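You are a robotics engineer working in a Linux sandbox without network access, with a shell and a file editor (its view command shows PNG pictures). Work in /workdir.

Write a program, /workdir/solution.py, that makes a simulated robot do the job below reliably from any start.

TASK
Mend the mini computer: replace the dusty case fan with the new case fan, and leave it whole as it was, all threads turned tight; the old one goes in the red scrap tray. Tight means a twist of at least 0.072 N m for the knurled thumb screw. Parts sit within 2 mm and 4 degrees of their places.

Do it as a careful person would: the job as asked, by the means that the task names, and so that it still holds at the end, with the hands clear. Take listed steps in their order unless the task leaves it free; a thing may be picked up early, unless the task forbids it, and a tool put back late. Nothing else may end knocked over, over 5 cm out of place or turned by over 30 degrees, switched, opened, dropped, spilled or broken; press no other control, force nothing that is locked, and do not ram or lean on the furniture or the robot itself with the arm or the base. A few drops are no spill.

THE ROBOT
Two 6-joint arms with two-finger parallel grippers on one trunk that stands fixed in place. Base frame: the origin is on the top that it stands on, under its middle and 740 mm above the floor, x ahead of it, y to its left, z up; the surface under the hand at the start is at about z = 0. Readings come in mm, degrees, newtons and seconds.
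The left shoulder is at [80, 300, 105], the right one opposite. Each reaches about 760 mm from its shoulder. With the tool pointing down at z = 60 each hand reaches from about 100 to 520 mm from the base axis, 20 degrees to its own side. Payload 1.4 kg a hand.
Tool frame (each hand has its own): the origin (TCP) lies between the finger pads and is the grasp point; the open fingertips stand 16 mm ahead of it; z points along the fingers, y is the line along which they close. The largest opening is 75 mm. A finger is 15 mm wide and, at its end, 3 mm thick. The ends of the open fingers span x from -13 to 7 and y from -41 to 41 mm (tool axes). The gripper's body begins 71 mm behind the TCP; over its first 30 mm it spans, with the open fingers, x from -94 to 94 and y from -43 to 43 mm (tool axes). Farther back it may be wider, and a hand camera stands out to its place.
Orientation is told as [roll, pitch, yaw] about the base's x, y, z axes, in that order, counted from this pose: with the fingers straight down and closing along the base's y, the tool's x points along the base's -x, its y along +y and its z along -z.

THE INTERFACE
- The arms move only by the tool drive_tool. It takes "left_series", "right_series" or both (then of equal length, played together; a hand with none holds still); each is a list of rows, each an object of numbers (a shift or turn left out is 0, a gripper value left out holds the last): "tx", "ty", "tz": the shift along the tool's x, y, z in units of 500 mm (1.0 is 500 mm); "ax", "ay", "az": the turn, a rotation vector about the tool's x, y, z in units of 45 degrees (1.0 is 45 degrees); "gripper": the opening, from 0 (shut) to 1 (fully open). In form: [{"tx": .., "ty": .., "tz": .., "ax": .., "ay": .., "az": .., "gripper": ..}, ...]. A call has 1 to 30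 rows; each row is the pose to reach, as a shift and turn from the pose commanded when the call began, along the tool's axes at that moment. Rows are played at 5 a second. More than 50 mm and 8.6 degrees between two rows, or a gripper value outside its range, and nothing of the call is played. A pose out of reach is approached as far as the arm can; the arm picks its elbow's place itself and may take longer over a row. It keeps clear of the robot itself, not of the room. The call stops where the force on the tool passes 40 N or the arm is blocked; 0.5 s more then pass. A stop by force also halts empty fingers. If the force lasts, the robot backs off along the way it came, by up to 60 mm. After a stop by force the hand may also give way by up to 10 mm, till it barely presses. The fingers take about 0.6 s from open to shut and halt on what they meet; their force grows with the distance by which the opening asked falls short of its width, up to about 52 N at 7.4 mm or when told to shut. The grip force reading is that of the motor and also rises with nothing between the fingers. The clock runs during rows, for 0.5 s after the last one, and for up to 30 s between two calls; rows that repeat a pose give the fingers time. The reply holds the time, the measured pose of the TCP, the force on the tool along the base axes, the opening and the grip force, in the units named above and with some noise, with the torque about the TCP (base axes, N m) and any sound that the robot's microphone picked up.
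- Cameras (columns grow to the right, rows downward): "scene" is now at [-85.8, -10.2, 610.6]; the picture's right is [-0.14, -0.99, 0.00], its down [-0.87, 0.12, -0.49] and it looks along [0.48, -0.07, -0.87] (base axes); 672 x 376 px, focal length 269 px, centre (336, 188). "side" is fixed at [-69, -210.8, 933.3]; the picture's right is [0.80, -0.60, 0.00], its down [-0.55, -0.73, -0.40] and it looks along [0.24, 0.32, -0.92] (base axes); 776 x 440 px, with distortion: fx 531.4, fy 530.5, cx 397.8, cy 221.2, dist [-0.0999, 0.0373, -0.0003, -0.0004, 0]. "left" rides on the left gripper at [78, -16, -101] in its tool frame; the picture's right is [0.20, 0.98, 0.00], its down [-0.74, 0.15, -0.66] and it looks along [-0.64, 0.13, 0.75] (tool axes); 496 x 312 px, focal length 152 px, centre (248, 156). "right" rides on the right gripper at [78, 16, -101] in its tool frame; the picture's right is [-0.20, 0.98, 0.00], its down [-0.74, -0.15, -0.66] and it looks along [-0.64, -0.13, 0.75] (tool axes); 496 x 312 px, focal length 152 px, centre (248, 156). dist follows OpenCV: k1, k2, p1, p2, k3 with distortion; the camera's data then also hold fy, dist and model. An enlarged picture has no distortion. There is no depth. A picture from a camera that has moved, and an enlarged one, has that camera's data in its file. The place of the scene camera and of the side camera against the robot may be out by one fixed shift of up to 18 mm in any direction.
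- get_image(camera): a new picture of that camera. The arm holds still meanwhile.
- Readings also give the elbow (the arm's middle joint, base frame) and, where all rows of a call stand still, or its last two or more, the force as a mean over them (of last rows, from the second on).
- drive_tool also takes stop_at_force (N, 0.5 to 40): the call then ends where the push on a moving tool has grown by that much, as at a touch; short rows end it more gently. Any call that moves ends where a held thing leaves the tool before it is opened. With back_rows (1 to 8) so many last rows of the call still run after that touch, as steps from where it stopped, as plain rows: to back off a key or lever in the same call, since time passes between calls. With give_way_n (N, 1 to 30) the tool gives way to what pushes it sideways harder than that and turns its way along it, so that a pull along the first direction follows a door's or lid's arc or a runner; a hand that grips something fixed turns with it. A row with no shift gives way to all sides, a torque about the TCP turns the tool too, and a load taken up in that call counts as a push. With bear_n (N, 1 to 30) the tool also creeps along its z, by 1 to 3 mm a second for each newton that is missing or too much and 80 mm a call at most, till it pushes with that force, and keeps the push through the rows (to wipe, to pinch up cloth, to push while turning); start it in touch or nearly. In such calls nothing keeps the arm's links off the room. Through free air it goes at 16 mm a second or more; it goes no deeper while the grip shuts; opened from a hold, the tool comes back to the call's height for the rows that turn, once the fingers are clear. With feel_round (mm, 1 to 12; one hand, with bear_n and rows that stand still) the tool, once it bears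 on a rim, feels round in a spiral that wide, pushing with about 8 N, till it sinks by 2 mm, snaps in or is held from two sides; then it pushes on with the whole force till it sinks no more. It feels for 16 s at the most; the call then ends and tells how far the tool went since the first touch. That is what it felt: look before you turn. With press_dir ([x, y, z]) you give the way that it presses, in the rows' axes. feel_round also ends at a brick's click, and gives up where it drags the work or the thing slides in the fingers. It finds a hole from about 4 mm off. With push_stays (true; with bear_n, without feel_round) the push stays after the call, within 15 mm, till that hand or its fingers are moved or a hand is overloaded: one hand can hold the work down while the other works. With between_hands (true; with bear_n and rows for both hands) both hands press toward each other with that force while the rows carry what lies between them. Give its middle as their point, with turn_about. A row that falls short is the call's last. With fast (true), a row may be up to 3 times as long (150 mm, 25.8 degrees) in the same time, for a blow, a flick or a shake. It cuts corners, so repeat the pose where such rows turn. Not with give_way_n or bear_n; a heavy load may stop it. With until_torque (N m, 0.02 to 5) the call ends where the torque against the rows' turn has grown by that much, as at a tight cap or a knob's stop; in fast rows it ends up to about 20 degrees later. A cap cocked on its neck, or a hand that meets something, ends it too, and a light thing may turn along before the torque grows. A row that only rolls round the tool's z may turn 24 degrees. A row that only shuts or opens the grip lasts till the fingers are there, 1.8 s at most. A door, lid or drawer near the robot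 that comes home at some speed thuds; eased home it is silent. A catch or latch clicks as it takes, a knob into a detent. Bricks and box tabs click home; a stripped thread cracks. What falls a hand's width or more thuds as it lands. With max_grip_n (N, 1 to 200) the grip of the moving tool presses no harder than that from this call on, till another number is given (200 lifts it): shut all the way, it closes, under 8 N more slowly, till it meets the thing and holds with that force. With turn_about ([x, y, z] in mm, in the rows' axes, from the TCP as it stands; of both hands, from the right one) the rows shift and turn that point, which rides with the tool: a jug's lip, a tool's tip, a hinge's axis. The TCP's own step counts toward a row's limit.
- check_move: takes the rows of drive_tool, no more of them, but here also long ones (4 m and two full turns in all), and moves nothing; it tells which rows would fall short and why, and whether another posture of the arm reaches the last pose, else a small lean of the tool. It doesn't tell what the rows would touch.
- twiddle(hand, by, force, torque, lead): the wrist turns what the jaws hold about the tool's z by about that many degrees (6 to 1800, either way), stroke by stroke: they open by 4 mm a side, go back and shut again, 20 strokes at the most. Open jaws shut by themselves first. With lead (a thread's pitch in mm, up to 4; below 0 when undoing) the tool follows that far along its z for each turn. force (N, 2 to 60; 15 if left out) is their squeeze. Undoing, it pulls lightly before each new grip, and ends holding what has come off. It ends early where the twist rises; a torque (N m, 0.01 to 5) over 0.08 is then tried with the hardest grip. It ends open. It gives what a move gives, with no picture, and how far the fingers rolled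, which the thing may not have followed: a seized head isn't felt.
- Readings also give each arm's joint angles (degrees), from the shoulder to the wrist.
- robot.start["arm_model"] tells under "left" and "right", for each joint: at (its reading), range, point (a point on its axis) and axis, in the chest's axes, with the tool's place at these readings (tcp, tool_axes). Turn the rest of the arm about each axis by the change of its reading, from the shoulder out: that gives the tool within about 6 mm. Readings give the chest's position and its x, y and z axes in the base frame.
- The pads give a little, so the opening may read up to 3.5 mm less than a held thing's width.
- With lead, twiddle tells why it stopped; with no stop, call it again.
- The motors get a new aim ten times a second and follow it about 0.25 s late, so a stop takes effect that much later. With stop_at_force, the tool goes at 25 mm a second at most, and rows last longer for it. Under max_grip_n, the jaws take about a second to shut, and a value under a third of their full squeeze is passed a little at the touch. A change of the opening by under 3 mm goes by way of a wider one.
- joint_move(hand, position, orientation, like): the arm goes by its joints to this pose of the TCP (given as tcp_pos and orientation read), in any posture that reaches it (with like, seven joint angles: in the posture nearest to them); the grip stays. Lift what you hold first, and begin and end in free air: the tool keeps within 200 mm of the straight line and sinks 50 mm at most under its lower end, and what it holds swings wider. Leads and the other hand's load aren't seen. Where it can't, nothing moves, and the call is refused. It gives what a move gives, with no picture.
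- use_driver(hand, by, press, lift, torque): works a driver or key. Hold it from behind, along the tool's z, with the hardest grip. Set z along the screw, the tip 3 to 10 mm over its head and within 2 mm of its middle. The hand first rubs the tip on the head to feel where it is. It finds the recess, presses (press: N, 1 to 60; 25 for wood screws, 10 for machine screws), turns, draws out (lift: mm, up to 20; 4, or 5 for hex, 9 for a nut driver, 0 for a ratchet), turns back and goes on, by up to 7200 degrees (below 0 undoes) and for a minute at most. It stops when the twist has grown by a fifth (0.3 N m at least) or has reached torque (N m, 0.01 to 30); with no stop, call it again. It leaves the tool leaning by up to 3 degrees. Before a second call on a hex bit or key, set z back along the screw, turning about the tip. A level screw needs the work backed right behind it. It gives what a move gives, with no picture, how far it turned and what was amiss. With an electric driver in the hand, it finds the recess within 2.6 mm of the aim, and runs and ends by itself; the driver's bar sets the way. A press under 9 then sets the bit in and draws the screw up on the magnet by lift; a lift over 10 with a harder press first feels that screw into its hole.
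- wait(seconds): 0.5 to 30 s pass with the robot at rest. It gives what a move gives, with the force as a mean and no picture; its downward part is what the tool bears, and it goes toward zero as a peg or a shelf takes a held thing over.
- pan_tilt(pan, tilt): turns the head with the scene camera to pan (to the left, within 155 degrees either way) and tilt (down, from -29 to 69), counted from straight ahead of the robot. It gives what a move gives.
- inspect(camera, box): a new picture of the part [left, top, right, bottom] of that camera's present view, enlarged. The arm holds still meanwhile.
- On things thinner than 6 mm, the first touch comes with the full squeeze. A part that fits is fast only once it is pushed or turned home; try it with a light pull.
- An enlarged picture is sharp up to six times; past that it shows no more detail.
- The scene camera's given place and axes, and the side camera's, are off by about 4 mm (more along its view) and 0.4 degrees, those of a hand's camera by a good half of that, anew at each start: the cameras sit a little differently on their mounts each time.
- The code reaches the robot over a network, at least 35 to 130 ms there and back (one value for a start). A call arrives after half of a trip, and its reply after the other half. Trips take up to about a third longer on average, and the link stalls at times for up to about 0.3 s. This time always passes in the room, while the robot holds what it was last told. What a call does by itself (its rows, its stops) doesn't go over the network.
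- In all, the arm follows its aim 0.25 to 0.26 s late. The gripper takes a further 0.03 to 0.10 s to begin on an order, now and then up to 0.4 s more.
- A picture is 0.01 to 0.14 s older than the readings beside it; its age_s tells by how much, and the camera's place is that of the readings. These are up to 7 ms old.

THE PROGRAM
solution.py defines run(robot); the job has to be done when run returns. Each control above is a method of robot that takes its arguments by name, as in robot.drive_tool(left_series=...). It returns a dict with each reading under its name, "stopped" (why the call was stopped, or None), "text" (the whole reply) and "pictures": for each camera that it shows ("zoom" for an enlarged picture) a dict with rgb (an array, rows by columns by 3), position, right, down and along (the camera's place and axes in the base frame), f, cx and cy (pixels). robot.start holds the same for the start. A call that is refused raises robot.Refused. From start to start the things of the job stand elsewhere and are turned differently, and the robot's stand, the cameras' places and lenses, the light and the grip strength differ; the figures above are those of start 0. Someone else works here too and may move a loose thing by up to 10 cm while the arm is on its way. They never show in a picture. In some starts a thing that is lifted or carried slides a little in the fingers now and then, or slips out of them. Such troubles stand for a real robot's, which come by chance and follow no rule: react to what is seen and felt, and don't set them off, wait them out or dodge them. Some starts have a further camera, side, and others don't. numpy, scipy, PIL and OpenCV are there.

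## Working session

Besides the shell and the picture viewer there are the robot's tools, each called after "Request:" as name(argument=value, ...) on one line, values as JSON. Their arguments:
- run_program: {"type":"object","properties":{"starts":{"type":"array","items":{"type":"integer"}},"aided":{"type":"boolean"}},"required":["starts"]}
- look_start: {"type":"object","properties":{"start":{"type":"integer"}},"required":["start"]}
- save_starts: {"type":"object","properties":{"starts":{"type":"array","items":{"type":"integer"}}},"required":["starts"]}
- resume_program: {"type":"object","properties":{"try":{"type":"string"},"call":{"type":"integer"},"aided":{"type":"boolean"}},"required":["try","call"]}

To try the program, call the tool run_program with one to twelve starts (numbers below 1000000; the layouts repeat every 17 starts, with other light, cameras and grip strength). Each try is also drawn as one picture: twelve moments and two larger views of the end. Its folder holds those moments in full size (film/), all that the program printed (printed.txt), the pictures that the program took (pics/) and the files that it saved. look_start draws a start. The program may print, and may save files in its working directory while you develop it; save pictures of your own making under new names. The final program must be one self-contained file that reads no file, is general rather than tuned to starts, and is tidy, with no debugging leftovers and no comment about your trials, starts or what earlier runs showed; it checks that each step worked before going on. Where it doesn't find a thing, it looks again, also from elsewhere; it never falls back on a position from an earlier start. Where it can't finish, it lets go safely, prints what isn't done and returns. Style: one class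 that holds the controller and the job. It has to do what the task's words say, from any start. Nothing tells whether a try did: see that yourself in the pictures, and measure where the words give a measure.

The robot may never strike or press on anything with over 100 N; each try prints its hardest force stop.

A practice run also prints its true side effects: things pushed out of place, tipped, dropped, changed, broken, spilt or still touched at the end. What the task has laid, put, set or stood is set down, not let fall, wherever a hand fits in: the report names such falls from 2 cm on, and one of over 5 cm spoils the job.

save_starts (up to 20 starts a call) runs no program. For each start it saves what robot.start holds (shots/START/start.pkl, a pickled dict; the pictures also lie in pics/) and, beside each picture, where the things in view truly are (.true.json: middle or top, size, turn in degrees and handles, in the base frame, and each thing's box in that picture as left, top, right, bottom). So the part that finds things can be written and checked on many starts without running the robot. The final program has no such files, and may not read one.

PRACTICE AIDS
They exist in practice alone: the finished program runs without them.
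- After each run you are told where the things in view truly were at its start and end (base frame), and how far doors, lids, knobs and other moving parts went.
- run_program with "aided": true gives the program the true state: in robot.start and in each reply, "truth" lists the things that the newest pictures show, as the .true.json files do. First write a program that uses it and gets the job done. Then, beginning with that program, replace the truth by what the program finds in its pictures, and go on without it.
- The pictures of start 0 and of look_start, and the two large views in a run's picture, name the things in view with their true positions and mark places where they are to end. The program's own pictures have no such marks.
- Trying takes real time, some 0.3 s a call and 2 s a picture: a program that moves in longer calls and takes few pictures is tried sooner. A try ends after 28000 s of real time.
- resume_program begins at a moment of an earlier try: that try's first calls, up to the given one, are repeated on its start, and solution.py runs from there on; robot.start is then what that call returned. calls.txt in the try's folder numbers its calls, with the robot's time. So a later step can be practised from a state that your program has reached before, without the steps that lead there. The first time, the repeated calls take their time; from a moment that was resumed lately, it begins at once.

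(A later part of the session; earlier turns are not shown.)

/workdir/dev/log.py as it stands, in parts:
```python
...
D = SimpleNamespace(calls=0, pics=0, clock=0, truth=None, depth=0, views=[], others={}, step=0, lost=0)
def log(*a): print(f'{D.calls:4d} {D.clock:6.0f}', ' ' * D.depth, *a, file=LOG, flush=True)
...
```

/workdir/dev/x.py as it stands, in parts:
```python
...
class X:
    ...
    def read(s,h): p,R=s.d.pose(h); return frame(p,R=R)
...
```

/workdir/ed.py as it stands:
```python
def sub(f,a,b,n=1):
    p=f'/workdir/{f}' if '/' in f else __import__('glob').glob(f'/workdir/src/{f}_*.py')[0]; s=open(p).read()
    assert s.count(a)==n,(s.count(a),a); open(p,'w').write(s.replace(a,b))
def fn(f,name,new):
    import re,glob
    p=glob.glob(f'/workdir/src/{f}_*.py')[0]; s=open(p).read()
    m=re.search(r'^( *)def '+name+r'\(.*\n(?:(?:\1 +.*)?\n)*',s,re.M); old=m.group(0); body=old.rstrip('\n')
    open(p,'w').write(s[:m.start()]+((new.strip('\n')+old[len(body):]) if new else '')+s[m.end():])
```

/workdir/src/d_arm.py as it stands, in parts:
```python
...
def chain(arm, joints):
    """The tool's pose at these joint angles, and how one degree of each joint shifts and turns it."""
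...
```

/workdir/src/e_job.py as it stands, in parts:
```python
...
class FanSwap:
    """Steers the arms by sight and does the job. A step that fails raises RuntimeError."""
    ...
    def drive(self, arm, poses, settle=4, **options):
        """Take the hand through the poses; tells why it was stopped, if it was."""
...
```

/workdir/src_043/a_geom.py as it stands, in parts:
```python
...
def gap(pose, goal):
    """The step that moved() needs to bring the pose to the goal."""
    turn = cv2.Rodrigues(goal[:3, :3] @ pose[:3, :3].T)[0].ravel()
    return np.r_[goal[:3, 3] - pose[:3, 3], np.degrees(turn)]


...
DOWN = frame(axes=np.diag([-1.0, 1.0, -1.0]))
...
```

```bash
cd /workdir && cat src/b_models.py src/c_vis.py; cat build.py; diff <(sed -n '/^def across_table/,/^def rows_for/p' src_041/d_arm.py) <(sed -n '/^def across_table/,/^def rows_for/p' src/d_arm.py)
```

```text
# ---------------------------------------------------------------- the things
# Each thing has its origin in the middle of its underside. The case's x points away from its ports.

BRIGHT, DARK = (1, 1, 1), (-1, -1, -1)
SCREW_AT = (-59.0, -59.0)      # the thumb screw's axis in the case and in the lid
THREAD, PITCH = 4.1, 0.7       # how far it rises till it is free, and how far in one turn
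LOOSE = 0.9                    # how much higher it sits in the lid when it only hangs there
SAG = 0.7                      # how much lower than reckoned the soft arm carries the lid
FLOOR = 4.0                    # the height of the tray's floor
TIGHT = 0.1                    # N m: the 0.072 that is asked, and a margin for the reading's noise


def thing(name, size, symmetry, looks, details=(), seat=None, entry=0, width=0, grip_z=0, grip_yaws=()):
    """`looks` are its edges against different grounds, `details` sharpen a fit that is nearly right.

    `seat` is its place in the case, and pins or a lip guide it over the last `entry` mm down to there.
    """
    leans = [moved(np.eye(4), np.array([0, 0, 0, 0, lean, 0]), np.array([0, 0, 13])) for lean in (0, -20, 20, -35, 35)]
    grips = [hand_pose((0, 0, grip_z), yaw) @ lean for lean in leans for yaw in grip_yaws]
    return SimpleNamespace(name=name, size=np.array(size, float), symmetry=symmetry, details=list(details),
                           looks=[np.vstack(look) for look in looks], seat=seat and frame(seat), entry=entry,
                           width=width, grips=grips, pose=None)


def make_case():
    edges = [circle(*SCREW_AT, 58, 5.1, BRIGHT, 24)]
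    for radius, tint in ((6.2, (1, 0, 1)), (3.85, (-1, 0, -1))):
        corners = circle(0, 0, 58, radius, tint, 12)
        corners[:, :2] += 68.8 * np.sign(corners[:, :2])
        edges += [corners, outline(*(68.8 + radius) * np.array([-1, 1, -1, 1]), 58, tint, trim=radius, step=3)]
    return thing("computer", (150, 150, 58), 360, [edges], [circle(*SCREW_AT, 58, 1.66, DARK, 12)], seat=(0, 0, 0))


def make_lid():
    black = (-0.3, -1, -0.3)
    far = outline(-75, 75, -75, 75, 8, black, -1, step=3)
    looks = [[far, outline(-75, 75, -75, 75, z, tint, 1, step=3)] for z, tint in ((6, black), (8, (1, -1, 1)))]
    vents = [circle(5.27 * (i - 3.5), 5.27 * (j - 3.5), 20.4, 1.6, DARK, 4) for i in range(8) for j in range(8)]
    return thing("lid", (150, 150, 8), 360, looks, vents,
                 seat=(0, 0, 52), entry=8, width=48, grip_z=28, grip_yaws=(0, 90))


def make_screw():
    looks = [[circle(0, 0, 23.8, 8.2, BRIGHT, 48)], [circle(0, 0, 25, 7.4, BRIGHT, 48)]]
    return thing("thumb screw", (16.5, 16.5, 25), 0, looks,
                 seat=(*SCREW_AT, 50), entry=8, width=16, grip_z=32, grip_yaws=range(0, 360, 30))


def make_bridge():
    foot = outline(-11.5, 11.5, -40.7, 40.7, 3.6, (1, 1, -2), 1, step=3)
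    plate = slab(-19.1, 19.1, -64.1, 64.1, 0.4, 3.4, (-1, -1, 2), step=3)
    past_fins = plate[(plate[:, 2] < 1) | (abs(plate[:, 1]) > 42)]    # seen from low down, the fins hide the far edge
    looks = [[foot, outline(-11.7, 11.7, -40, 40, 13, tint, -1, step=3), edges]
             for tint, edges in (((1, 1, -2), plate), (DARK, past_fins))]
    holes = [circle(0, y, 3.4, 2.3, (0.3, 0, -1), 10) for y in (-56, 56)]
    return thing("drive bridge", (38, 128, 13.5), 180, looks, holes,
                 seat=(-12, 0, 42.5), entry=8, width=24, grip_z=22.5, grip_yaws=(90, 270))


def make_duct():
    arrow = [(11.6, -4.8), (31.5, -4.8), (31.5, -12.6), (48.1, 0), (31.5, 12.6), (31.5, 4.8), (11.6, 4.8)]
    edges = [outline(-57.2, 57.2, -27, 27, 10, (1, 0, 0), step=3), circle(-30.2, 0, 10, 17.7, (-1, 0, 0), 40)]
    edges += [edge((*a, 10), (*b, 10), (0, 0.5, 1), step=3) for a, b in zip(arrow, arrow[1:] + arrow[:1])]
    holes = [circle(-30.2 + d, -d, 10, 2.0, (-1, 0, 0), 10) for d in (-20, 20)]
    return thing("air duct", (115, 54, 10), 360, [edges], holes,
                 seat=(8.2, 12, 30), entry=8, width=54, grip_z=19.5, grip_yaws=(0, 180))


def make_fan(name, looks):
    holes = [circle(x, y, 10, 1.8, DARK, 8) for x in (-20, 20) for y in (-20, 20)]
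    return thing(name, (50, 50, 10), 90, looks, holes,
                 seat=(-22, 12, 20), entry=18, width=50, grip_z=19.5, grip_yaws=(0, 90, 180, 270))


def make_old_fan():
    wheel = [circle(0, 0, 10, 23, DARK, 40), circle(0, 0, 9.2, 10.45, BRIGHT, 24)]
    return make_fan("dusty fan", [wheel + [outline(-25, 25, -25, 25, 10, (0, 1, 0.3))],
                                  wheel + [slab(-25, 25, -25, 25, 0, 10, (-1, -0.3, -0.7))]])


def make_new_fan():
    hub = [circle(0, 0, 9.9, 8, (-1, -0.3, 0.3), 32), circle(0, 0, 9.2, 10.45, BRIGHT, 24)]
    return make_fan("new fan", [hub + [slab(-25, 25, -25, 25, 0, 10, DARK)],
                                hub + [outline(-25, 25, -25, 25, 10, (1, -0.5, 1))]])


def make_tray():
    edges = [outline(-49, 49, -59, 59, z, (1, -0.6, 0), side, trim=9, step=3) for z, side in ((29.4, -1), (1, 1))]
    return thing("scrap tray", (100, 120, 30), 180, [edges])


def finger_edges(opening):
    """The outline of the open fingers as the hand's camera sees it, in the tool frame."""
    inner = [(-29.3, 0, -15.8), (-17.9, 0, 0.64), (-5.46, 0, 14.2), (5.5, 0, 14.2)]
    tip = [(5.56, 1.2, 14.2), (5.56, 2.2, 14.2)]
    outer = [(5.23, 3.3, 11.7), (5.16, 7.71, -12.32), (5.34, 16.43, -33.8)]
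    edges = []
    for side in (1, -1):
        for line, step in ((inner, 1.5), (tip, 0.25), (outer, 1.5)):
            line = ((np.array(line) + (0, opening / 2, 0)) * (1, side, 1))[::-side]
            edges += [edge(a, b, DARK, step=step) for a, b in zip(line, line[1:])]
    return np.vstack(edges)


def finger_hulls(opening, stretch=1.4):
    """Convex bodies that cover the gripper and its fingers, in the tool frame; unstretched, as its camera sees them."""
    sections = [(15, -6, 3.5), (-12, -27, 8), (-70, -67, 33)]
    hulls = [corners_of(-94, 30, -70, 70, -100, -71)]
    for side in (1, -1):
        rings = [[(x, side * (opening / 2 + y), z) for x in (back * stretch, 6) for y in (0, thick)]
                 for z, back, thick in sections]
        hulls += [np.array(a + b) for a, b in zip(rings, rings[1:])]
    return hulls


def hull_of(item, pose, margin=0.0):
    x, y = item.size[:2] / 2 + margin
    return apply(pose, corners_of(-x, x, -y, y, 0, item.size[2]))


def walls_between(box, eye, point):
    """Those walls of an open box that stand between an eye and a point."""
    for yaw in (0, 90, 180, 270):
        side, (x, y, z) = box.pose @ frame(yaw=yaw), abs(rotation((0, 0, yaw)) @ box.size) * (0.5, 0.5, 1)
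        if np.prod(apply(inv(side), [eye, point])[:, 0] - (x - 1)) < 0:
            yield apply(side, corners_of(x - 2.5, x, 3 - y, y - 3, 0, z))


def footprint(item, margin=6):
    x, y = item.size[:2] / 2 + margin
    return np.array([(a, b, 0) for a in np.linspace(-x, x, 13) for b in np.linspace(-y, y, 13)])


def alike(item, pose):
    """The poses that cannot be told from this one."""
    return [pose @ frame(yaw=yaw) for yaw in range(0, 360, item.symmetry or 30)]


def nearest(poses, other):
    return min(poses, key=lambda pose: norm(gap(pose, other)))


# ---------------------------------------------------------------- pictures

def make_view(picture, pose=None):
    """A picture with its camera; `hidden` marks what stands in the way, and steps under `faint` are grain."""
    if pose is None:
        pose = frame(picture["position"], axes=squared(np.c_[picture["right"], picture["down"], picture["along"]]))
    rgb = np.asarray(picture["rgb"])
    smooth = cv2.GaussianBlur(16 * np.sqrt(rgb.astype(np.float32) + 8), (0, 0), 0.9)
    grain = np.median(abs((smooth[:, 2:] - smooth[:, :-2]).sum(axis=2)))
    return SimpleNamespace(rgb=rgb, smooth=smooth, faint=np.clip(grain / 5, 0.2, 0.5), pose=pose, f=picture["f"],
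                           centre=np.array([picture["cx"], picture["cy"]]) - 0.5,
                           hidden=np.zeros(rgb.shape[:2], np.uint8))


def project(view, points):
    local = (np.asarray(points, float) - view.pose[:3, 3]) @ view.pose[:3, :3]
    return view.centre + view.f * local[..., :2] / np.maximum(local[..., 2:], 1.0)


def behind(view, hulls, margin=2):
    """The same view with these convex bodies (lists of corners) marked as standing in the way."""
    hidden = view.hidden.copy()
    for hull in hulls:
        polygon = cv2.convexHull(np.clip(project(view, hull), -9000, 9000).round().astype(np.int32))
        cv2.fillConvexPoly(hidden, polygon, 1)
        cv2.polylines(hidden, [polygon], True, 1, 2 * margin)
    return SimpleNamespace(**{**vars(view), "hidden": hidden})


def in_sight(view, pixels):
    rows, columns = view.hidden.shape
    u, v = np.rint(pixels[..., 0]).astype(int), np.rint(pixels[..., 1]).astype(int)
    inside = (u > 2) & (u < columns - 3) & (v > 2) & (v < rows - 3)
    return inside & (view.hidden[np.clip(v, 0, rows - 1), np.clip(u, 0, columns - 1)] == 0)


def facing(view, pose, edges):
    eye = apply(inv(pose), view.pose[:3, 3])
    return edges[((eye - edges[:, :3]) * edges[:, 9:12]).sum(axis=1) >= 0]


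def in_picture(view, pose, edges):
    """Pixels of the edge points, and the unit steps across the edges toward their faces."""
    pixels = project(view, apply(pose, edges[:, :3]))
    along = project(view, apply(pose, edges[:, :3] + 0.1 * edges[:, 3:6])) - pixels
    along /= norm(along, axis=1, keepdims=True) + 1e-9
    return pixels, np.c_[along[:, 1], -along[:, 0]]


def match_edges(view, pose, edges, reach):
    """For each edge point in sight, the best step of the right colour within `reach` pixels across it."""
    edges = facing(view, pose, edges)
    pixels, across = in_picture(view, pose, edges)
    seen = in_sight(view, pixels)
    edges, pixels, across = edges[seen], pixels[seen], across[seen]
    if not len(edges):
        return edges[:, :3], pixels, across, np.zeros(0)
    offsets = np.arange(-reach - 4, reach + 5.0)
    profile = 0
    for aside in (-1.5, 0, 1.5):
        at = (pixels + aside * across[:, ::-1] * (1, -1))[:, None] + across[:, None] * offsets[:, None]
        colours = cv2.remap(view.smooth, at.astype(np.float32), None, cv2.INTER_LINEAR,
                            borderMode=cv2.BORDER_REPLICATE)
        profile = profile + np.einsum("ijk,ik->ij", colours, edges[:, 6:9]) / 3
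    slope = (profile[:, 2:] - profile[:, :-2]) / 2
    before, here, after = slope[:, 2:-4], slope[:, 3:-3], slope[:, 4:-2]
    sharp = here - np.maximum(np.maximum(slope[:, :-6], slope[:, 6:]), 0)    # the slope of a shadow does not count
    offsets = offsets[4:-4]
    merit = np.sqrt(np.clip(sharp, 0, 20)) * (here > before) * (here >= after) * np.exp(-0.7 * (offsets / reach) ** 2)
    best = np.arange(len(edges)), merit.argmax(axis=1)
    bend = np.minimum(before[best] - 2 * here[best] + after[best], -1e-6)
    found = offsets[best[1]] + np.clip(0.5 * (before[best] - after[best]) / bend, -0.5, 0.5)
    strength = np.clip((sharp[best] / view.faint - 1) / 4, 0, 1) * (merit[best] > 0)
    return edges[:, :3], pixels + across * found[:, None], across, strength


def refine(view, guess, edges, spread, reaches, pose):
    """Fit a model's pose to the picture. `spread` tells how far the guess may be off, per axis."""
    stiffness = 1 / np.square(np.asarray(spread, float))
    for reach in reaches:
        places, pixels, across, strength = match_edges(view, pose, edges, reach)
        for _ in range(3):
            points = apply(pose, places)
            local = (points - view.pose[:3, 3]) @ view.pose[:3, :3]
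            depth = np.maximum(local[:, 2:], 1.0)
            pull = view.f / depth * np.c_[across, -(across * local[:, :2] / depth).sum(axis=1)] @ view.pose[:3, :3].T
            slopes = np.c_[pull, np.radians(np.cross(points - pose[:3, 3], pull))]
            misses = ((project(view, points) - pixels) * across).sum(axis=1)
            weights = strength / (1 + (misses / (0.45 * reach)) ** 2) ** 2
            normal = slopes.T @ (slopes * weights[:, None]) + np.diag(stiffness)
            pose = moved(pose, -np.linalg.solve(normal, slopes.T @ (weights * misses) + stiffness * gap(guess, pose)))
    hits = float((strength * np.exp(-0.5 * misses ** 2)).sum())
    least = (0.25 if spread[0] < 20 else 0.6) * len(facing(view, pose, edges))    # a wide search has to see more
    return SimpleNamespace(pose=pose, edges=edges, hits=hits, doubt=inv(normal), share=hits / max(len(misses), least))


def sweep(view, guess, edges, radius, turns, cell, count):
    """The most promising poses among shifts and turns of the guess within its own plane."""
    edges = edges[::max(1, len(edges) // 110)]
    shifts = int(radius / cell) + 1
    margin = int(norm(edges[:, :2], axis=1).max() / cell) + 3
    x, y = cell * (np.indices((2 * (shifts + margin) + 1,) * 2) - shifts - margin)
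    scale = view.f / norm(guess[:3, 3] - view.pose[:3, 3])
    blurred = cv2.GaussianBlur(view.smooth, (0, 0), max(0.3, 0.35 * cell * scale))
    blurred -= cv2.GaussianBlur(view.smooth, (0, 0), max(2.5, 2 * cell * scale))
    kinds, kind_of = np.unique(edges[:, [2, 6, 7, 8]], axis=0, return_inverse=True)
    plans = []
    for z, *tint in kinds:
        pixels = project(view, apply(guess, np.dstack([x, y, np.full(x.shape, z)])))
        plan = cv2.remap(blurred, pixels.astype(np.float32), None, cv2.INTER_LINEAR) @ np.float32(tint)
        plans.append(np.where(in_sight(view, pixels), plan, np.float32("nan")))
    windows = np.lib.stride_tricks.sliding_window_view(plans, (2 * shifts + 1,) * 2, axis=(1, 2))
    scores = np.zeros((len(turns), *windows.shape[3:]))
    for score, turn in zip(scores, turns):
        rows = facing(view, guess @ frame(yaw=turn), np.c_[edges, kind_of])
        inward = cell * np.cross((0, 0, 1), rows[:, 3:6])
        at = np.rint(apply(frame(yaw=turn), rows[:, :3] + [inward, -inward]) / cell).astype(int) + margin
        inner, outer = windows[rows[:, 12].astype(int), at[..., 0], at[..., 1]]
        score += cv2.patchNaNs(inner - outer).clip(-4, 12).sum(axis=0)
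    poses = []
    for _ in range(count):
        k, i, j = np.unravel_index(scores.argmax(), scores.shape)
        poses.append(guess @ frame((cell * (i - shifts), cell * (j - shifts), 0), turns[k]))
        scores[max(0, k - 2):k + 3, max(0, i - 2):i + 3, max(0, j - 2):j + 3] = -np.inf
    return poses


def find(view, item, guess, radius, turn, height, tilt):
    """The best fit of a thing about a guess that may be off by this much sideways, in yaw, in height and in tilt."""
    cell = float(np.clip(radius / 8, 1.5, 3.0))
    turn = min(turn, item.symmetry / 2)
    turns = np.linspace(-turn, turn, 2 * int(np.radians(turn) * item.size.max() / (4 * cell)) + 3)
    spread = (radius, radius, height, tilt, tilt, turn + 0.1)
    wide = int(np.clip((cell + height / 2) * view.f / norm(guess[:3, 3] - view.pose[:3, 3]) + 2, 4, 16))
    fits = []
    for edges in item.looks:
        starts = [guess]
        for z in (0, -1.5 * height, 1.5 * height):
            starts += sweep(view, raised(guess, z), edges, radius, turns, cell, 2 if radius < 10 else 4)
        roughs = sorted((refine(view, guess, edges, spread, reaches, start) for start in starts
                         for reaches in ((wide, (wide + 3) // 2, 3, 2), (4, 3, 2))), key=lambda fit: -fit.hits)
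        poses = [fit.pose for fit in roughs]
        poses = [pose for k, pose in enumerate(poses) if all(norm(gap(pose, better)) > 1 for better in poses[:k])]
        for pose in poses[:3] + [refine(view, guess, edges, spread, (2,), guess).pose]:
            fits.append(refine(view, guess, np.vstack([edges] + item.details), spread, (3, 2, 2), pose))
    return max(fits, key=lambda fit: fit.hits)


import sys,glob,base64,pickle,zlib
from types import SimpleNamespace
# build.py final | dev [last] | resume run step [last]
src=''.join(open(f).read() for f in sorted(glob.glob('/workdir/src/[a-z]_*.py'))); a=sys.argv[1:]
if a[0]!='final':
    res=None; last=None
    if a[0]=='dev' and len(a)>1: last=int(a[1])
    if a[0]=='resume':
        b=open(f'/workdir/runs/{a[1]}/state{a[2]}.bin','rb').read(); res=(int(a[2]),base64.b64encode(b).decode()); print('call',pickle.loads(zlib.decompress(b))['calls'])
        if len(a)>3: last=int(a[3])
    src+=open('/workdir/dev/log.py').read()+f'RESUME={res!r}\nLAST={last!r}\n'
open('/workdir/solution.py','w').write(src); compile(src,'s','exec')
1,2c1,2
< def across_table(arm, start, goal):
<     """The hand's track on the table: straight, but it keeps off the arm's own base and turns as the wrist can."""
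---
> def across_table(arm, start, goal, berth):
>     """The hand's track on the table: straight, but it gives the arm's base this berth and turns as the wrist can."""
6,7c6,9
<     line = np.array([bearing(arm, point) for point in np.linspace(start[:3, 3], goal[:3, 3], count)])
<     reaches = np.maximum(line[:, 0], np.minimum(np.linspace(near, far, count), 230))
---
>     parts = np.linspace(0, 1, count)
>     sines = parts * np.sinc(parts * min(abs(last - first), 170) / 180)
>     on_line = sines[-1] / (sines[::-1] / near + sines / far)
>     reaches = np.maximum(on_line, np.minimum(np.linspace(near, far, count), berth))
```

```bash
cd /workdir && python - <<'E'
from ed import *
sub('d', "min(abs(last - first), 170) / 180", "min(abs(last - first), 100) / 180")
E
cat t26.py; python build.py dev && python t26.py; V=1 W=220 ./L 043_start75/ | head -70
```

```text
from mp2 import *
j,item=job_at('043_start75/',4); rng=np.random.default_rng(0); worst=0; step=0
for arm in j.arms.values():
  for _ in range(400):
    a,b=[around(arm,rng.uniform(120,520),rng.choice([92*arm.outward,rng.uniform(-140,140)]),100,rng.uniform(-100,100)) for _ in range(2)]
    tr=across_table(arm,a,b,rng.choice([185,230])); r=[bearing(arm,p[:3,3])[0] for p in tr]
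    assert np.isfinite(r).all() and norm(gap(tr[0],at_height(a,0)))<1e-3 and norm(gap(tr[-1],at_height(b,0)))<1e-3
    worst=max(worst,max(r)-max(r[0],r[-1])); step=max(step,max(norm(gap(p,q)[:3]) for p,q in zip(tr,tr[1:])))
print('overshoot',worst,'longest step',step)
overshoot 0 longest step 96.5899774506303
 0 0 STEP 0 find the things
 0 0 WAKE left 
 1 3 . l 11 [408.6,297.1,185.6] F [-2.5,-0.8,-3.9] Tz -0.03 o 74.9 
 1 3 glide miss [9.4 -0. 0.2 -0. -9.9 0.]
 2 4 . l 2 [408.6,297.1,185.7] F [-1.8,-0.5,-3.7] Tz 0.02 o 74.9 
 3 8 . l 16 [278.2,218.0,186.2] F [4.8,-1.1,1.6] Tz 0.05 o 74.9 
 5 15 . l 30 [60.4,595.4,194.4] F [0.2,-6.0,-3.9] Tz -0.06 o 74.9 
 6 17 . l 7 [38.6,637.9,193.7] F [1.2,-7.0,-5.3] Tz -0.04 o 74.9 
 6 17 mount [72.06 -17.78 -96.96]
 6 17 WAKE right 
 7 19 . r 9 [390.4,-220.5,184.7] F [-0.9,0.9,-2.6] Tz 0.03 o 74.9 
 7 19 glide miss [0.6 -0.9 -0.7 1.8 -7.8 -0.3]
 8 20 . r 2 [390.5,-220.5,184.8] F [-0.2,-0.5,-2.3] Tz 0.05 o 74.9 
 9 24 . r 14 [278.9,-220.5,186.2] F [4.1,0.8,2.8] Tz 0.01 o 74.9 
 11 31 . r 30 [68.1,-588.2,184.7] F [0.6,4.3,-3.1] Tz -0.01 o 74.9 
 12 33 . r 7 [45.3,-630.2,183.6] F [-0.5,5.1,-2.9] Tz -0.03 o 74.9 
 12 33 mount [73.99 12.37 -99.04]
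 12 33 SURVEY 
 12 33 SEARCH lid 
 14 33 fit 14 scene lid r110 share 0.26 hits 118/648 (297.8,-24.1,5.8 y-179.5 t5.7) d [47.8 -24.1 5.8 0.5 -8.9 -179.3] 1.2s
 14 33 fit 14 scene lid r110 share 0.28 hits 127/648 (282.2,-25.1,19.3 y89.8 t10.1) d [32.2 -25.1 -6.7 -11.1 0.9 89.1] 1.2s
 14 33 fit 14 scene lid r110 share 0.57 hits 258/648 (265.2,109.3,60.1 y-179.4 t0.5) d [15.2 109.3 8.1 -0.3 0.6 -179.4] 1.1s
 15 33 fit 15 scene lid r20 share 0.98 hits 444/648 (267.6,125.9,56.8 y-179.8 t0.3) d [2.3 16.6 -3.3 -0.5 -0.4 -0.3] 0.7s
 15 33 fit 15 scene computer r20 share 0.49 hits 205/420 (255.5,121.2,24.7 y-179.9 t0.8) d [-9.7 11.9 -35.4 -0.7 -0.9 -0.5] 0.4s
 16 33 fit 16 scene lid r6 share 0.98 hits 443/648 (267.5,125.9,56.8 y0.2 t0.2) d [-0. -0. -0. -0.1 -0.2 0.] 0.4s
 16 33 learn [0. -0. -3.9 0.04 0.16 -0.] [266.06 126.26 0.24]
 16 33 SEARCH scrap tray 
 18 33 fit 18 scene scrap tray r110 share 0.99 hits 116/236 (236.0,-73.1,10.0 y-0.1 t3.4) d [-14. -73.1 10. -0.5 3.4 -0.1] 0.4s
 18 33 fit 18 scene scrap tray r110 share 0.99 hits 116/236 (234.7,-72.9,12.1 y-0.2 t4.1) d [-15.3 -72.9 -13.9 -0.7 4. -0.2] 0.4s
 18 33 fit 18 scene scrap tray r110 share 0.58 hits 69/236 (220.1,-62.3,63.0 y90.2 t3.2) d [-29.9 -62.3 11. 2.8 2.2 90.2] 0.3s
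 19 33 fit 19 scene scrap tray r20 share 0.99 hits 116/236 (236.3,-73.1,9.3 y0.0 t2.3) d [1.7 -0.2 -2.8 0.3 -1.8 0.2] 0.2s
 19 33 SEARCH new fan 
 21 33 fit 21 scene new fan r110 share 0.32 hits 57/272 (244.7,82.8,-3.0 y1.4 t13.1) d [-5.3 82.8 -3. 1.7 13. 1.6] 0.7s
 21 33 fit 21 scene new fan r110 share 0.31 hits 56/272 (229.1,80.0,24.3 y1.5 t16.6) d [-20.9 80. -1.7 1.8 16.5 1.8] 0.6s
 21 33 fit 21 scene new fan r110 share 0.32 hits 57/272 (217.8,77.1,51.4 y1.0 t6.9) d [-32.2 77.1 -0.6 1.4 6.7 1.1] 0.7s
 22 33 fit 22 scene new fan r20 share 0.18 hits 22/272 (241.0,71.2,-12.5 y0.7 t18.8) d [-3.7 -11.6 -9.6 -14.5 0.8 -0.9] 0.6s
 22 33 fit 22 scene dusty fan r20 share 0.13 hits 25/188 (254.0,93.2,-0.8 y-7.7 t11.7) d [9.4 10.3 2.2 3. -2.5 -9.3] 0.6s
 23 33 fit 23 scene new fan r110 share 0.30 hits 53/272 (10.6,114.1,-3.2 y-36.8 t8.6) d [-39.4 114.1 -3.2 -8.4 2.4 -36.7] 0.6s
 23 33 fit 23 scene new fan r110 share 0.29 hits 52/272 (33.9,115.4,21.5 y-37.3 t10.1) d [-16.1 115.4 -4.5 -9.6 3.7 -37.3] 0.6s
 23 33 fit 23 scene new fan r110 share 0.56 hits 100/272 (13.9,120.0,43.2 y-43.3 t16.6) d [-36.1 120. -8.8 -15.9 5.8 -42.9] 0.6s
 24 33 fit 24 scene new fan r20 share 0.93 hits 168/272 (24.5,132.0,0.0 y-38.1 t0.2) d [10.6 12. -43.2 13. -10.3 5.1] 0.7s
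 24 33 fit 24 scene dusty fan r20 share 0.86 hits 162/280 (24.5,131.9,0.3 y-38.2 t0.3) d [10.6 11.9 -42.9 12.9 -10.8 5.1] 0.6s
 24 33 CALIBRATE left 
 25 54 . l 30 [288.9,218.2,207.8] F [-4.0,0.7,-5.0] Tz 0.03 o 74.9 
 26 57 . l 12 [237.4,141.2,147.8] F [3.6,-2.8,2.7] Tz 0.06 o 74.9 
 26 57 RAISED calibrate RuntimeError('the left arm did not arrive: it fell short')
 26 57 TRUTH new[24,137,5]y52; lid[265,130,63]y-90; screw[206,71,63]y-90; compu[265,130,29]y-90; tray[240,-70,15]y-90
 26 57 WAKE left 
 27 59 . l 8 [237.8,142.3,184.2] F [1.1,-1.9,-0.6] Tz 0.07 o 74.9 
 27 59 glide miss [0.2 0.1 -1.1 -1.7 -2. -0.3]
 28 60 . l 2 [237.9,142.3,184.3] F [1.9,-1.4,-0.1] Tz 0.09 o 74.9 
 29 63 . l 12 [284.7,221.9,184.3] F [-4.6,0.3,-2.3] Tz 0.05 o 74.9 
 31 70 . l 30 [76.8,592.0,185.9] F [1.2,-4.1,-3.5] Tz 0.02 o 74.9 
 32 72 . l 7 [54.0,630.0,186.7] F [0.5,-6.2,-3.8] Tz -0.02 o 74.9 
 32 72 mount [72.06 -17.79 -96.99]
 32 72 WAKE right 
 33 74 . r 5 [44.7,-630.3,184.6] F [0.1,4.0,-3.1] Tz 0.04 o 74.9 
 33 74 glide miss [-0.6 -0.6 -0.2 -0. 0. -0.1]
 34 75 . r 2 [44.7,-630.4,184.6] F [0.4,3.4,-2.2] Tz 0.02 o 74.9 
 35 81 . r 30 [283.3,-249.8,186.2] F [4.1,0.1,2.3] Tz 0.06 o 74.9 
 36 83 . r 7 [278.9,-216.8,185.8] F [-3.0,-1.8,-2.4] Tz 0.04 o 74.9 
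 38 90 . r 30 [68.0,-590.8,187.0] F [-0.3,5.1,-2.6] Tz -0.02 o 74.9 
 39 92 . r 7 [43.9,-628.7,184.6] F [1.2,6.6,-4.0] Tz 0.05 o 74.9 
 39 92 mount [74.01 12.37 -99.06]
 39 92 SURVEY 
 40 92 fit 40 scene lid r9 share 0.98 hits 443/648 (266.1,126.3,52.1 y0.2 t0.1) d [-0. -0. 0. -0. -0.1 -0.] 0.4s
 40 92 learn [0. -0. -3.78 0.06 0.19 0.] [265.77 126.44 0.23]
 41 92 fit 41 scene scrap tray r9 share 0.99 hits 117/236 (236.1,-72.9,9.1 y0.0 t2.3) d [-0.2 0.2 -0.2 -0.3 2.2 0.] 0.2s
 42 92 fit 42 scene new fan r9 share 0.93 hits 168/272 (24.3,132.3,-0.3 y-38.1 t0.4) d [-0.2 0.3 -0.3 0.2 -0.3 -0.1] 0.4s
 42 92 CALIBRATE left 
```

```bash
cd /workdir && ls runs | grep -E "start(7|24|41|58|75|109)$"; for r in 037_start58 041_start109; do grep -c . runs/$r/printed.txt; done; V=1 W=200 ./L 041_start109/ | grep -A8 "CALIBRATE left" | head -30; sed -n 24,28p runs/043_start75/calls.txt | cut -c1-400; cat L; cat dev/log.py | head -120
```

```text
019_start7
020_start7
032_start24
033_start24
034_start24
036_start41
037_start58
042_start24
043_start75
2
24 45.6 s inspect
25 53.6 s drive_tool
26 56.6 s drive_tool
27 58.8 s drive_tool
28 59.8 s drive_tool
#!/bin/bash
# L run-glob [from to] : condensed log; V=1 keeps moves
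d=/workdir/runs/$1; [ -d $d ] || d=$(ls -d /workdir/runs/$1* | tail -1)
awk -v a=${2:-0} -v b=${3:-99999} '($1+0>=a && $1+0<=b) || $1 !~ /^[0-9]+$/' $d/log.txt | if [ -z "$V" ]; then awk '$3!="." || /!!/'; else cat; fi | sed -E 's/ +/ /g; s/\[ /[/g; s/ \]/]/g; s/, /,/g' | cut -c1-${W:-210}


# ================= development wrapper (not part of the final program)
import pickle, time, os, base64, zlib, traceback
np.set_printoptions(precision=2, suppress=True, linewidth=220)
LOG = open('log.txt', 'w')
D = SimpleNamespace(calls=0, pics=0, clock=0, truth=None, depth=0, views=[], others={}, step=0, lost=0)
def log(*a): print(f'{D.calls:4d} {D.clock:6.0f}', ' ' * D.depth, *a, file=LOG, flush=True)
def ps(T): return f'({T[0,3]:.1f},{T[1,3]:.1f},{T[2,3]:.1f} y{yaw_of(T):.1f} t{tilt_of(T):.1f})'
def short(a):
    if isinstance(a, np.ndarray) and a.shape == (4, 4): return ps(a)
    if isinstance(a, SimpleNamespace): return getattr(a, 'name', None) or getattr(a, 'side', None) or getattr(a, 'camera', None) or short(list(vars(a).values()))
    if isinstance(a, (list, tuple)): return '[' + ','.join(short(x) for x in a) + ']' if len(a) < 6 else f'[{len(a)}]'
    if isinstance(a, float): return f'{a:.2f}'
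    return str(a)
KEYS = ('case fan', 'computer', 'thumb', 'duct', 'bridge', 'tray')
def truth():
    if D.truth: log('TRUTH', '; '.join(f"{t['name'].replace('case fan', '').split()[-1][:5]}{[int(c) for c in t['centre']]}y{t['yaw']:.0f}" + (f"t{t['tilt']}" if t['tilt'] else '') for t in D.truth if 'centre' in t and any(k in t['name'] for k in KEYS)))
class Spy:
    def __init__(s, r): s.r = r; s.start = r.start; s.Refused = r.Refused
    def __getattr__(s, n):
        def f(**k):
            r = getattr(s.r, n)(**k)
            if n != 'check_move' or COUNT_CHECKS: D.calls += 1
            D.clock = r.get('clock', D.clock); D.truth = r.pop('truth', D.truth)
            for t in D.truth or []:
                if 'centre' in t and not any(k in t['name'] for k in KEYS + ('silver', 'nickel')):
                    key = t['name'], t['name'] == 'leaflet' and round(t['centre'][1] / 700)
                    was = D.others.setdefault(key, t['centre'])
                    if norm(np.subtract(was, t['centre'])) > 1.5: log('MOVED', t['name'], was, t['centre']); D.others[key] = t['centre']
            if n == 'check_move' and 'short' in r['text']: log('check', r['text'][:170])
            if n == 'drive_tool':
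                h = 'left' if 'left_series' in k else 'right'
                ex = [l for l in r['text'].split('\n') if not l.startswith(('left_', 'right_', 'left joints allow', 'right joints allow', 'chest', 'head', 'clock'))]
                log('.', h[0], len(k[h + '_series']), {a: b for a, b in k.items() if 'series' not in a} or '', r[h + '_tcp_pos'], 'F', r[h + '_force'], 'Tz', r[h + '_wrist_torque'][2], 'o', r[h + '_opening'], ('!! ' + ' '.join(ex)) if ex else '')
            return r
        return f
COUNT_CHECKS = True
_find = find
def find(view, item, guess, *a):
    t = time.process_time(); fit = _find(view, item, guess, *a)
    log('fit', view.n, view.camera, item.name, f'r{a[0]:.0f} share {fit.share:.2f} hits {fit.hits:.0f}/{len(fit.edges)}', ps(fit.pose), 'd', gap(guess, fit.pose).round(1), f'{time.process_time()-t:.1f}s')
    D.views.append((view.n, view.pose.copy(), view.f, view.centre, np.packbits(view.hidden), item.name, guess, a, fit.pose.copy(), fit.edges.astype(np.float32)))
    return fit
class Dev(FanSwap):
    def view(s, *a):
        v = FanSwap.view(s, *a); v.n = D.calls; cv2.imwrite(f'v{v.n:04d}.png', v.rgb[..., ::-1]); return v
    def learn(s, view, fit):
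        FanSwap.learn(s, view, fit); log('learn', s.state[SLOTS[view.camera]], s.state[18:])
def traced(n):
    g = getattr(FanSwap, n)
    def f(s, *a, **k):
        if n in ENTER: log(n.upper(), *map(short, a), k or '')
        D.depth += 1
        try: r = g(s, *a, **k)
        except Exception as e:
            if not getattr(e, 'told', 0): log('RAISED', n, repr(e)); e.told = 1; truth()
            if n == 'search':
                D.lost += 1
                if D.lost >= 2: raise KeyboardInterrupt
            raise
        finally: D.depth -= 1
        if r is not None and n != 'feel': log(n, '->', short(r))
        if n in ('glide', 'feel'): log(n, 'HELD' if r else 'miss', gap(a[1], s.tool(a[0])).round(1))
        if n in ('grip_screw', 'twist', 'insert', 'screw_rise', 'set_aside', 'scrap', 'build_in', 'pick', 'steer_screw', 'close_lid'): truth()
        if n == 'wake': log('mount', a[0].mount[:3, 3])
        return r
    setattr(Dev, n, f)
ENTER = 'wake calibrate search pick let_go set_down lower insert close_lid nudge set_aside scrap build_in grip_screw turn_screw undo_screw tighten_screw survey'.split()
for n in ENTER + 'plan misfit screw_rise glide feel steer_screw twist'.split():
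    if hasattr(FanSwap, n): traced(n)
def dump(job):
    d = {k: v for k, v in vars(job).items() if k not in ('robot', 'lenses', 'now', 'steps', 'persist', 'tried', 'tops') and not hasattr(v, 'looks')}
    d['poses'] = {k: v.pose for k, v in vars(job).items() if hasattr(v, 'looks') and k not in ('top', 'robot')}; d['topname'] = job.top.name
    d['lens'] = {k: (v.pose, v.f, v.centre, v.hidden.shape) for k, v in job.lenses.items()}; d['calls'] = D.calls
    return zlib.compress(pickle.dumps(d))
def run(robot):
    if RESUME: robot.start = {**robot.start, 'pictures': {k: dict(rgb=np.zeros((9, 9, 3), np.uint8), position=(0, 0, 0), right=(1, 0, 0), down=(0, 1, 0), along=(0, 0, 1), f=1, cx=1, cy=1) for k in ('left', 'right', 'scene')}}
    job = Dev(Spy(robot)); first = 0
    if RESUME:
        first = RESUME[0]; d = pickle.loads(zlib.decompress(base64.b64decode(RESUME[1])))
        for k, p in d.pop('poses').items(): getattr(job, k).pose = p
        job.top = job.lid if d.pop('topname') == 'lid' else job.case; D.calls = d.pop('calls')
        job.lenses = {k: SimpleNamespace(pose=p, f=f, centre=c, hidden=np.zeros(s, np.uint8)) for k, (p, f, c, s) in d.pop('lens').items()}
        vars(job).update(d)
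    steps = job.steps(); persist = job.persist; count = [first]
    job.steps = lambda: steps[first:LAST]
    def marked(*a):
        D.step = count[0]; D.lost = 0; log('STEP', count[0], steps[count[0]][0]); open(f'state{count[0]}.bin', 'wb').write(dump(job)); count[0] += 1; return persist(*a)
    job.persist = marked
    try: job.run()
    except KeyboardInterrupt: print('dev: gave up')
    except Exception: log(traceback.format_exc()); raise
    finally: log('END'); truth(); open('views.bin', 'wb').write(zlib.compress(pickle.dumps(D.views)))grep: runs/041_start109/printed.txt: No such file or directory
ls: cannot access '/workdir/runs/041_start109/*': No such file or directory
awk: fatal: cannot open file `/log.txt' for reading: No such file or directory
```

```bash
cd /workdir && for d in runs/041_* runs/043_*; do echo -n "$d: "; awk '/CALIBRATE left/{exit} /mount/{printf "%s %s | ", p2, p} {p2=p; p=$0; sub(/.*\. [lr] +[0-9]+ +/,"",p); sub(/ F.*/,"",p)}' $d/log.txt; awk '/CALIBRATE/{n=2;next} n>0&&$3=="."{n--; p=$0; sub(/.*\. [lr] +[0-9]+ +/,"",p); sub(/ F.*/,"",p); sub(/.*, /,"",p); printf "%s ", p}' $d/log.txt; echo; done
```

```text
runs/041_start100: [81.1, 605.6, 184.0] [46.6, 629.3, 184.1] | [132.8, -554.0, 185.0] [47.1, -627.6, 183.7] | 184.6] 128.6] 182.4] 129.6] 
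runs/041_start101: [79.9, 606.3, 184.0] [46.0, 627.3, 183.5] | [80.7, -606.1, 184.1] [46.0, -632.3, 184.3] | 183.7] 129.7] 186.6] 133.2] 
runs/041_start107: [80.8, 606.1, 184.9] [45.3, 628.9, 185.6] | [131.7, -551.7, 184.2] [47.5, -626.9, 184.6] | 186.2] 129.7] 184.6] 129.4] 
runs/041_start111: [78.5, 605.9, 184.8] [44.8, 630.1, 185.2] | [78.7, -603.2, 184.2] [44.2, -627.2, 184.5] | 187.0] 132.3] 183.8] 130.8] 
runs/041_start112: [81.2, 603.5, 183.3] [45.8, 627.7, 182.9] | [132.3, -552.4, 184.7] [46.8, -629.4, 184.8] | 184.6] 130.5] 184.8] 129.3] 
runs/041_start116: [133.5, 552.4, 183.5] [46.0, 629.6, 183.7] | [133.5, -551.6, 186.4] [47.9, -627.8, 184.9] | 184.5] 130.0] 184.0] 128.5] 
runs/041_start117: [79.0, 603.4, 184.1] [45.5, 627.8, 185.1] | [132.5, -550.1, 184.1] [50.2, -626.6, 183.2] | 183.1] 131.7] 180.8] 128.8] 
runs/041_start118: [78.9, 606.0, 184.3] [46.3, 629.1, 183.7] | [81.0, -608.2, 184.6] [47.1, -631.2, 183.2] | 184.5] 130.2] 184.0] 131.8] 
runs/041_start119: [79.6, 608.4, 184.8] [45.9, 630.3, 184.0] | [133.0, -552.5, 183.4] [48.0, -627.9, 183.1] | 185.1] 133.9] 183.3] 131.7] 
runs/041_start54: [79.6, 606.2, 183.7] [44.8, 631.2, 184.3] | [134.2, -554.7, 183.3] [47.9, -633.5, 184.0] | 185.9] 132.4] 184.4] 131.1] 
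runs/041_start56: [78.1, 605.4, 185.4] [45.0, 627.9, 184.8] | [132.7, -553.7, 184.7] [46.8, -629.7, 184.3] | 183.6] 128.9] 183.3] 132.2] 
runs/041_start59: [80.4, 606.5, 183.5] [47.0, 631.0, 183.8] | [133.4, -551.2, 183.1] [49.9, -627.2, 182.8] | 185.6] 131.5] 181.9] 130.8] 
runs/043_start62: [67.0, 589.9, 186.9] [43.6, 629.2, 184.0] | [88.4, -528.9, 184.2] [46.8, -630.5, 183.3] | 185.8] 131.0] 182.7] 131.3] 
runs/043_start63: [68.0, 590.6, 184.6] [44.7, 629.6, 184.3] | [68.6, -590.0, 184.6] [44.9, -630.3, 183.5] | 185.8] 132.6] 184.2] 132.9] 
runs/043_start64: [88.4, 527.2, 183.8] [49.0, 627.8, 184.0] | [87.5, -527.1, 183.9] [47.5, -627.9, 183.5] | 183.0] 128.9] 182.6] 130.9] 
runs/043_start65: [68.5, 592.1, 183.8] [45.7, 633.4, 183.4] | [46.7, -631.6, 183.0] [46.7, -631.7, 183.1] | 183.7] 132.5] 184.1] 133.2] 
runs/043_start66: [89.2, 529.2, 181.6] [49.0, 633.4, 182.0] | [90.3, -528.7, 185.1] [47.7, -628.7, 184.3] | 184.2] 133.0] 183.5] 129.3] 
runs/043_start67: [67.7, 588.2, 185.1] [45.1, 627.4, 185.4] | [68.6, -590.9, 185.6] [47.7, -630.3, 183.0] | 185.8] 128.9] 182.6] 133.2] 
runs/043_start68: [69.7, 589.3, 184.1] [48.1, 628.3, 184.2] | [87.1, -528.3, 185.2] [47.7, -628.8, 183.8] | 184.7] 132.5] 183.4] 128.8] 
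runs/043_start69: [88.8, 528.6, 183.6] [47.4, 627.7, 183.4] | [68.3, -590.6, 183.8] [46.0, -629.4, 182.8] | 181.9] 129.6] 183.7] 131.9] 
runs/043_start70: [67.4, 588.4, 184.2] [44.2, 627.9, 184.8] | [88.3, -528.0, 184.0] [47.0, -630.1, 183.6] | 184.4] 131.0] 184.0] 131.5] 
runs/043_start73: [69.1, 587.8, 184.8] [44.6, 629.9, 183.8] | [85.8, -526.0, 181.8] [44.6, -629.3, 183.3] | 183.9] 128.3] 181.9] 129.2] 
runs/043_start75: [60.4, 595.4, 194.4] [38.6, 637.9, 193.7] | [68.1, -588.2, 184.7] [45.3, -630.2, 183.6] | 207.8] 147.8] 184.5] 127.0] 187.3] 131.1] 
runs/043_start76: [68.0, 590.2, 184.2] [46.6, 631.2, 185.3] | [69.7, -592.0, 183.5] [46.0, -632.4, 183.4] | 185.3] 129.2] 184.4] 134.0] 
```

```bash
cd /workdir && cat mp2.py | head -30; python - <<'E'
import pickle,zlib,glob,numpy as np
from types import SimpleNamespace
exec(open('src/a_geom.py').read())
np.set_printoptions(precision=1,suppress=True,linewidth=200)
for d in sorted(glob.glob('runs/043_*')+glob.glob('runs/042_start24')+glob.glob('runs/036_start41')):
    try: s=pickle.loads(zlib.decompress(open(d+'/state0.bin','rb').read()))
    except Exception as e: print(d,e); continue
    print(d,*[(gap(DOWN,a.aim),a.links) for a in s['arms'].values()])
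E
```

```text
import sys,os,pickle,zlib,glob
src=''.join(open(f).read() for f in sorted(glob.glob('/workdir/src/[a-z]_*.py'))); exec(src)
from lib import grid,loadviews,getview
np.set_printoptions(precision=2,suppress=True,linewidth=200)
def job_at(run,step):
    """job at the end of the step's find_part"""
    R=loadviews(run); d=pickle.loads(zlib.decompress(open(f'{R[0].d}/state{step}.bin','rb').read()))
    j=FanSwap.__new__(FanSwap)
    j.case,j.lid,j.screw,j.tray=make_case(),make_lid(),make_screw(),make_tray(); j.bridge,j.duct,j.old_fan,j.new_fan=make_bridge(),make_duct(),make_old_fan(),make_new_fan()
    for k,p in d.pop('poses').items(): getattr(j,k).pose=p
    vars(j).update(d); j.tried=[]
    fitted={r.n for r in R}; n=d['calls']+1
    while not(os.path.exists(f'{R[0].d}/v{n:04d}.png') and n not in fitted): n+=1
    p,f,c,s=d['lens']['scene']; rgb=cv2.imread(f'{R[0].d}/v{n:04d}.png')[...,::-1]
    j.view=lambda *a: make_view(dict(rgb=rgb,f=f,cx=c[0]+.5,cy=c[1]+.5),moved(p,j.state[12:18]))
    item={2:j.lid,3:j.bridge,4:j.duct,5:j.old_fan,6:j.new_fan,7:j.duct,8:j.bridge,9:j.lid}[step]
    if item.pose is None: item.pose=j.case.pose@item.seat
    return j,item
def mapim(j):
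    H=j.tops; im=cv2.applyColorMap(np.clip(H*1.2,0,255).astype(np.uint8)[::-1,::-1],cv2.COLORMAP_JET); im[H[::-1,::-1]==0]=255; im=cv2.resize(im,None,fx=2,fy=2,interpolation=cv2.INTER_NEAREST)
    for x in range(0,600,100):
        for y in range(-600,700,100): cv2.circle(im,(int((680-y)*.5),int((600-x)*.5)),2 if x or y else 5,(0,0,0),-1)
    return im
if __name__=='__main__':
    ims=[]
    for a in sys.argv[1:]:
        run,step=a.split(':'); j,item=job_at(run,int(step)); j.map_table(item); ims+=[mapim(j),j.view().rgb[...,::-1]]
    grid(ims,2)
runs/036_start41 (array([399.4, 296.7, 110.3,  -0.4,  -0.4,   0.5]), array([ 0.2, 24.5, 78. , 77. , 89.6,  0.7])) (array([ 389.6, -218.6,  130.6,    0.5,   -0.4,    0.4]), array([12.1, 24.5, 73.3, 81.7, 89.6, 11.7]))
runs/042_start24 (array([399.7, 296.8, 110.2,  -0.4,  -0.4,   0.5]), array([ 0.2, 24.5, 78. , 77.1, 89.6,  0.7])) (array([ 389.7, -218.9,  130.9,    0.5,   -0.4,    0.4]), array([12.1, 24.5, 73.3, 81.7, 89.6, 11.7]))
runs/043_start62 (array([399.4, 296.1, 145.2,  -0.6,  -0.4,   0.4]), array([ 0.3, 25.4, 68.7, 85.5, 89.4,  0.7])) (array([ 400.1, -296.7,  130.5,    0.5,   -0.5,   -0.5]), array([ 0.2, 24.9, 72.8, 81.8, 89.5,  0.7]))
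runs/043_start63 (array([399.2, 296.9, 125.6,  -0.6,  -0.5,   0.6]), array([ 0.2, 24.5, 74.4, 80.5, 89.4,  0.8])) (array([ 399.8, -297.1,  130.7,    0.4,   -0.5,   -0.6]), array([ 0.2, 24.8, 72.8, 81.8, 89.6,  0.8]))
runs/043_start64 (array([399.6, 296.6, 129.4,  -0.5,  -0.4,   0.5]), array([ 0.2, 24.8, 73.2, 81.6, 89.5,  0.8])) (array([ 308.4, -297. ,  130.4,    0.4,   -0.3,   -0.5]), array([ 0.3,  4.1, 99.1, 76.5, 89.6,  0.8]))
runs/043_start65 (array([399.9, 297.6, 116.3,  -0.5,  -0.5,  -0.6]), array([ 0.2, 24.6, 76.4, 78.5, 89.5, -0.4])) (array([ 308.3, -296.6,  130.1,    0.5,   -0.4,   -0.4]), array([ 0.3,  4.1, 99.1, 76.4, 89.6,  0.7]))
runs/043_start66 (array([399.6, 296.6, 137.9,  -0.4,  -0.4,   0.6]), array([ 0.2, 25.1, 70.9, 83.6, 89.6,  0.8])) (array([ 308.5, -297.2,  130.4,    0.4,   -0.4,   -0.5]), array([ 0.3,  4.1, 99.1, 76.5, 89.6,  0.7]))
runs/043_start67 (array([399.3, 296.5, 132.8,  -0.5,  -0.5,   0.5]), array([ 0.2, 24.8, 72.4, 82.3, 89.5,  0.8])) (array([ 399. , -297.2,  130.9,    0.4,   -0.4,    0. ]), array([ 0.3, 24.8, 72.9, 81.9, 89.6,  0.3]))
runs/043_start68 (array([308.9, 296.6, 135.3,  -0.4,  -0.4,   0.4]), array([ 0.3,  4.1, 98. , 77.5, 89.6,  0.7])) (array([ 399.5, -296.8,  130.7,    0.4,   -0.4,   -0.3]), array([ 0.3, 24.9, 72.8, 82. , 89.6,  0.6]))
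runs/043_start69 (array([399.9, 296.6, 129. ,  -0.5,  -0.5,   0.5]), array([ 0.2, 24.8, 73.3, 81.4, 89.5,  0.7])) (array([ 399.7, -296.9,  130.5,    0.5,   -0.4,   -0.4]), array([ 0.2, 24.9, 72.8, 81.9, 89.5,  0.7]))
runs/043_start70 (array([399.4, 296.3, 141.7,  -0.4,  -0.5,   0.5]), array([ 0.3, 25.1, 69.9, 84.5, 89.6,  0.8])) (array([ 399.6, -296.7,  130.8,    0.5,   -0.4,   -0.3]), array([ 0.3, 24.8, 72.8, 81.9, 89.5,  0.6]))
runs/043_start73 (array([399.3, 296.6, 130. ,  -0.5,  -0.4,   0.6]), array([ 0.2, 24.8, 73.1, 81.7, 89.5,  0.8])) (array([ 308.4, -296.9,  130.3,    0.4,   -0.4,   -0.4]), array([ 0.3,  4. , 99.2, 76.4, 89.6,  0.7]))
runs/043_start75 (array([399.6, 296.9, 110.2,  -0.4,  -0.4,   0.5]), array([ 0.2, 24.5, 78. , 77.1, 89.6,  0.7])) (array([ 389.7, -218.6,  130.7,    0.5,   -0.4,    0.4]), array([12.1, 24.5, 73.3, 81.7, 89.6, 11.7]))
runs/043_start76 (array([308.4, 296.3, 129.6,  -0.6,  -0.3,   0.5]), array([ 0.4,  4.1, 99.3, 76.3, 89.4,  0.9])) (array([ 399.7, -296.5,  130.5,    0.4,   -0.5,   -0.4]), array([ 0.3, 24.8, 72.9, 81.8, 89.6,  0.7]))
```

```bash
cd /workdir && python - <<'E'
s=open('dev/log.py').read()
s=s.replace("def traced(n):","""    def drive(s, arm, poses, settle=4, **o):
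        r = FanSwap.drive(s, arm, poses, settle, **o)
        if settle == 4:
            m = gap(chain(arm, arm.due)[0], chain(arm, arm.links)[0])
            if norm(m) > 4 or D.calls < 8: log('BIGMISS', m, 'joints', arm.links - arm.due, arm.links)
        return r
def traced(n):""",1)
open('dev/log.py','w').write(s)
E
python build.py dev && python smoke.py 3 2>&1 | tail -3; cp -r src src_044
```

```text
The thumb screw bears 0.00 N m.
Done.
```

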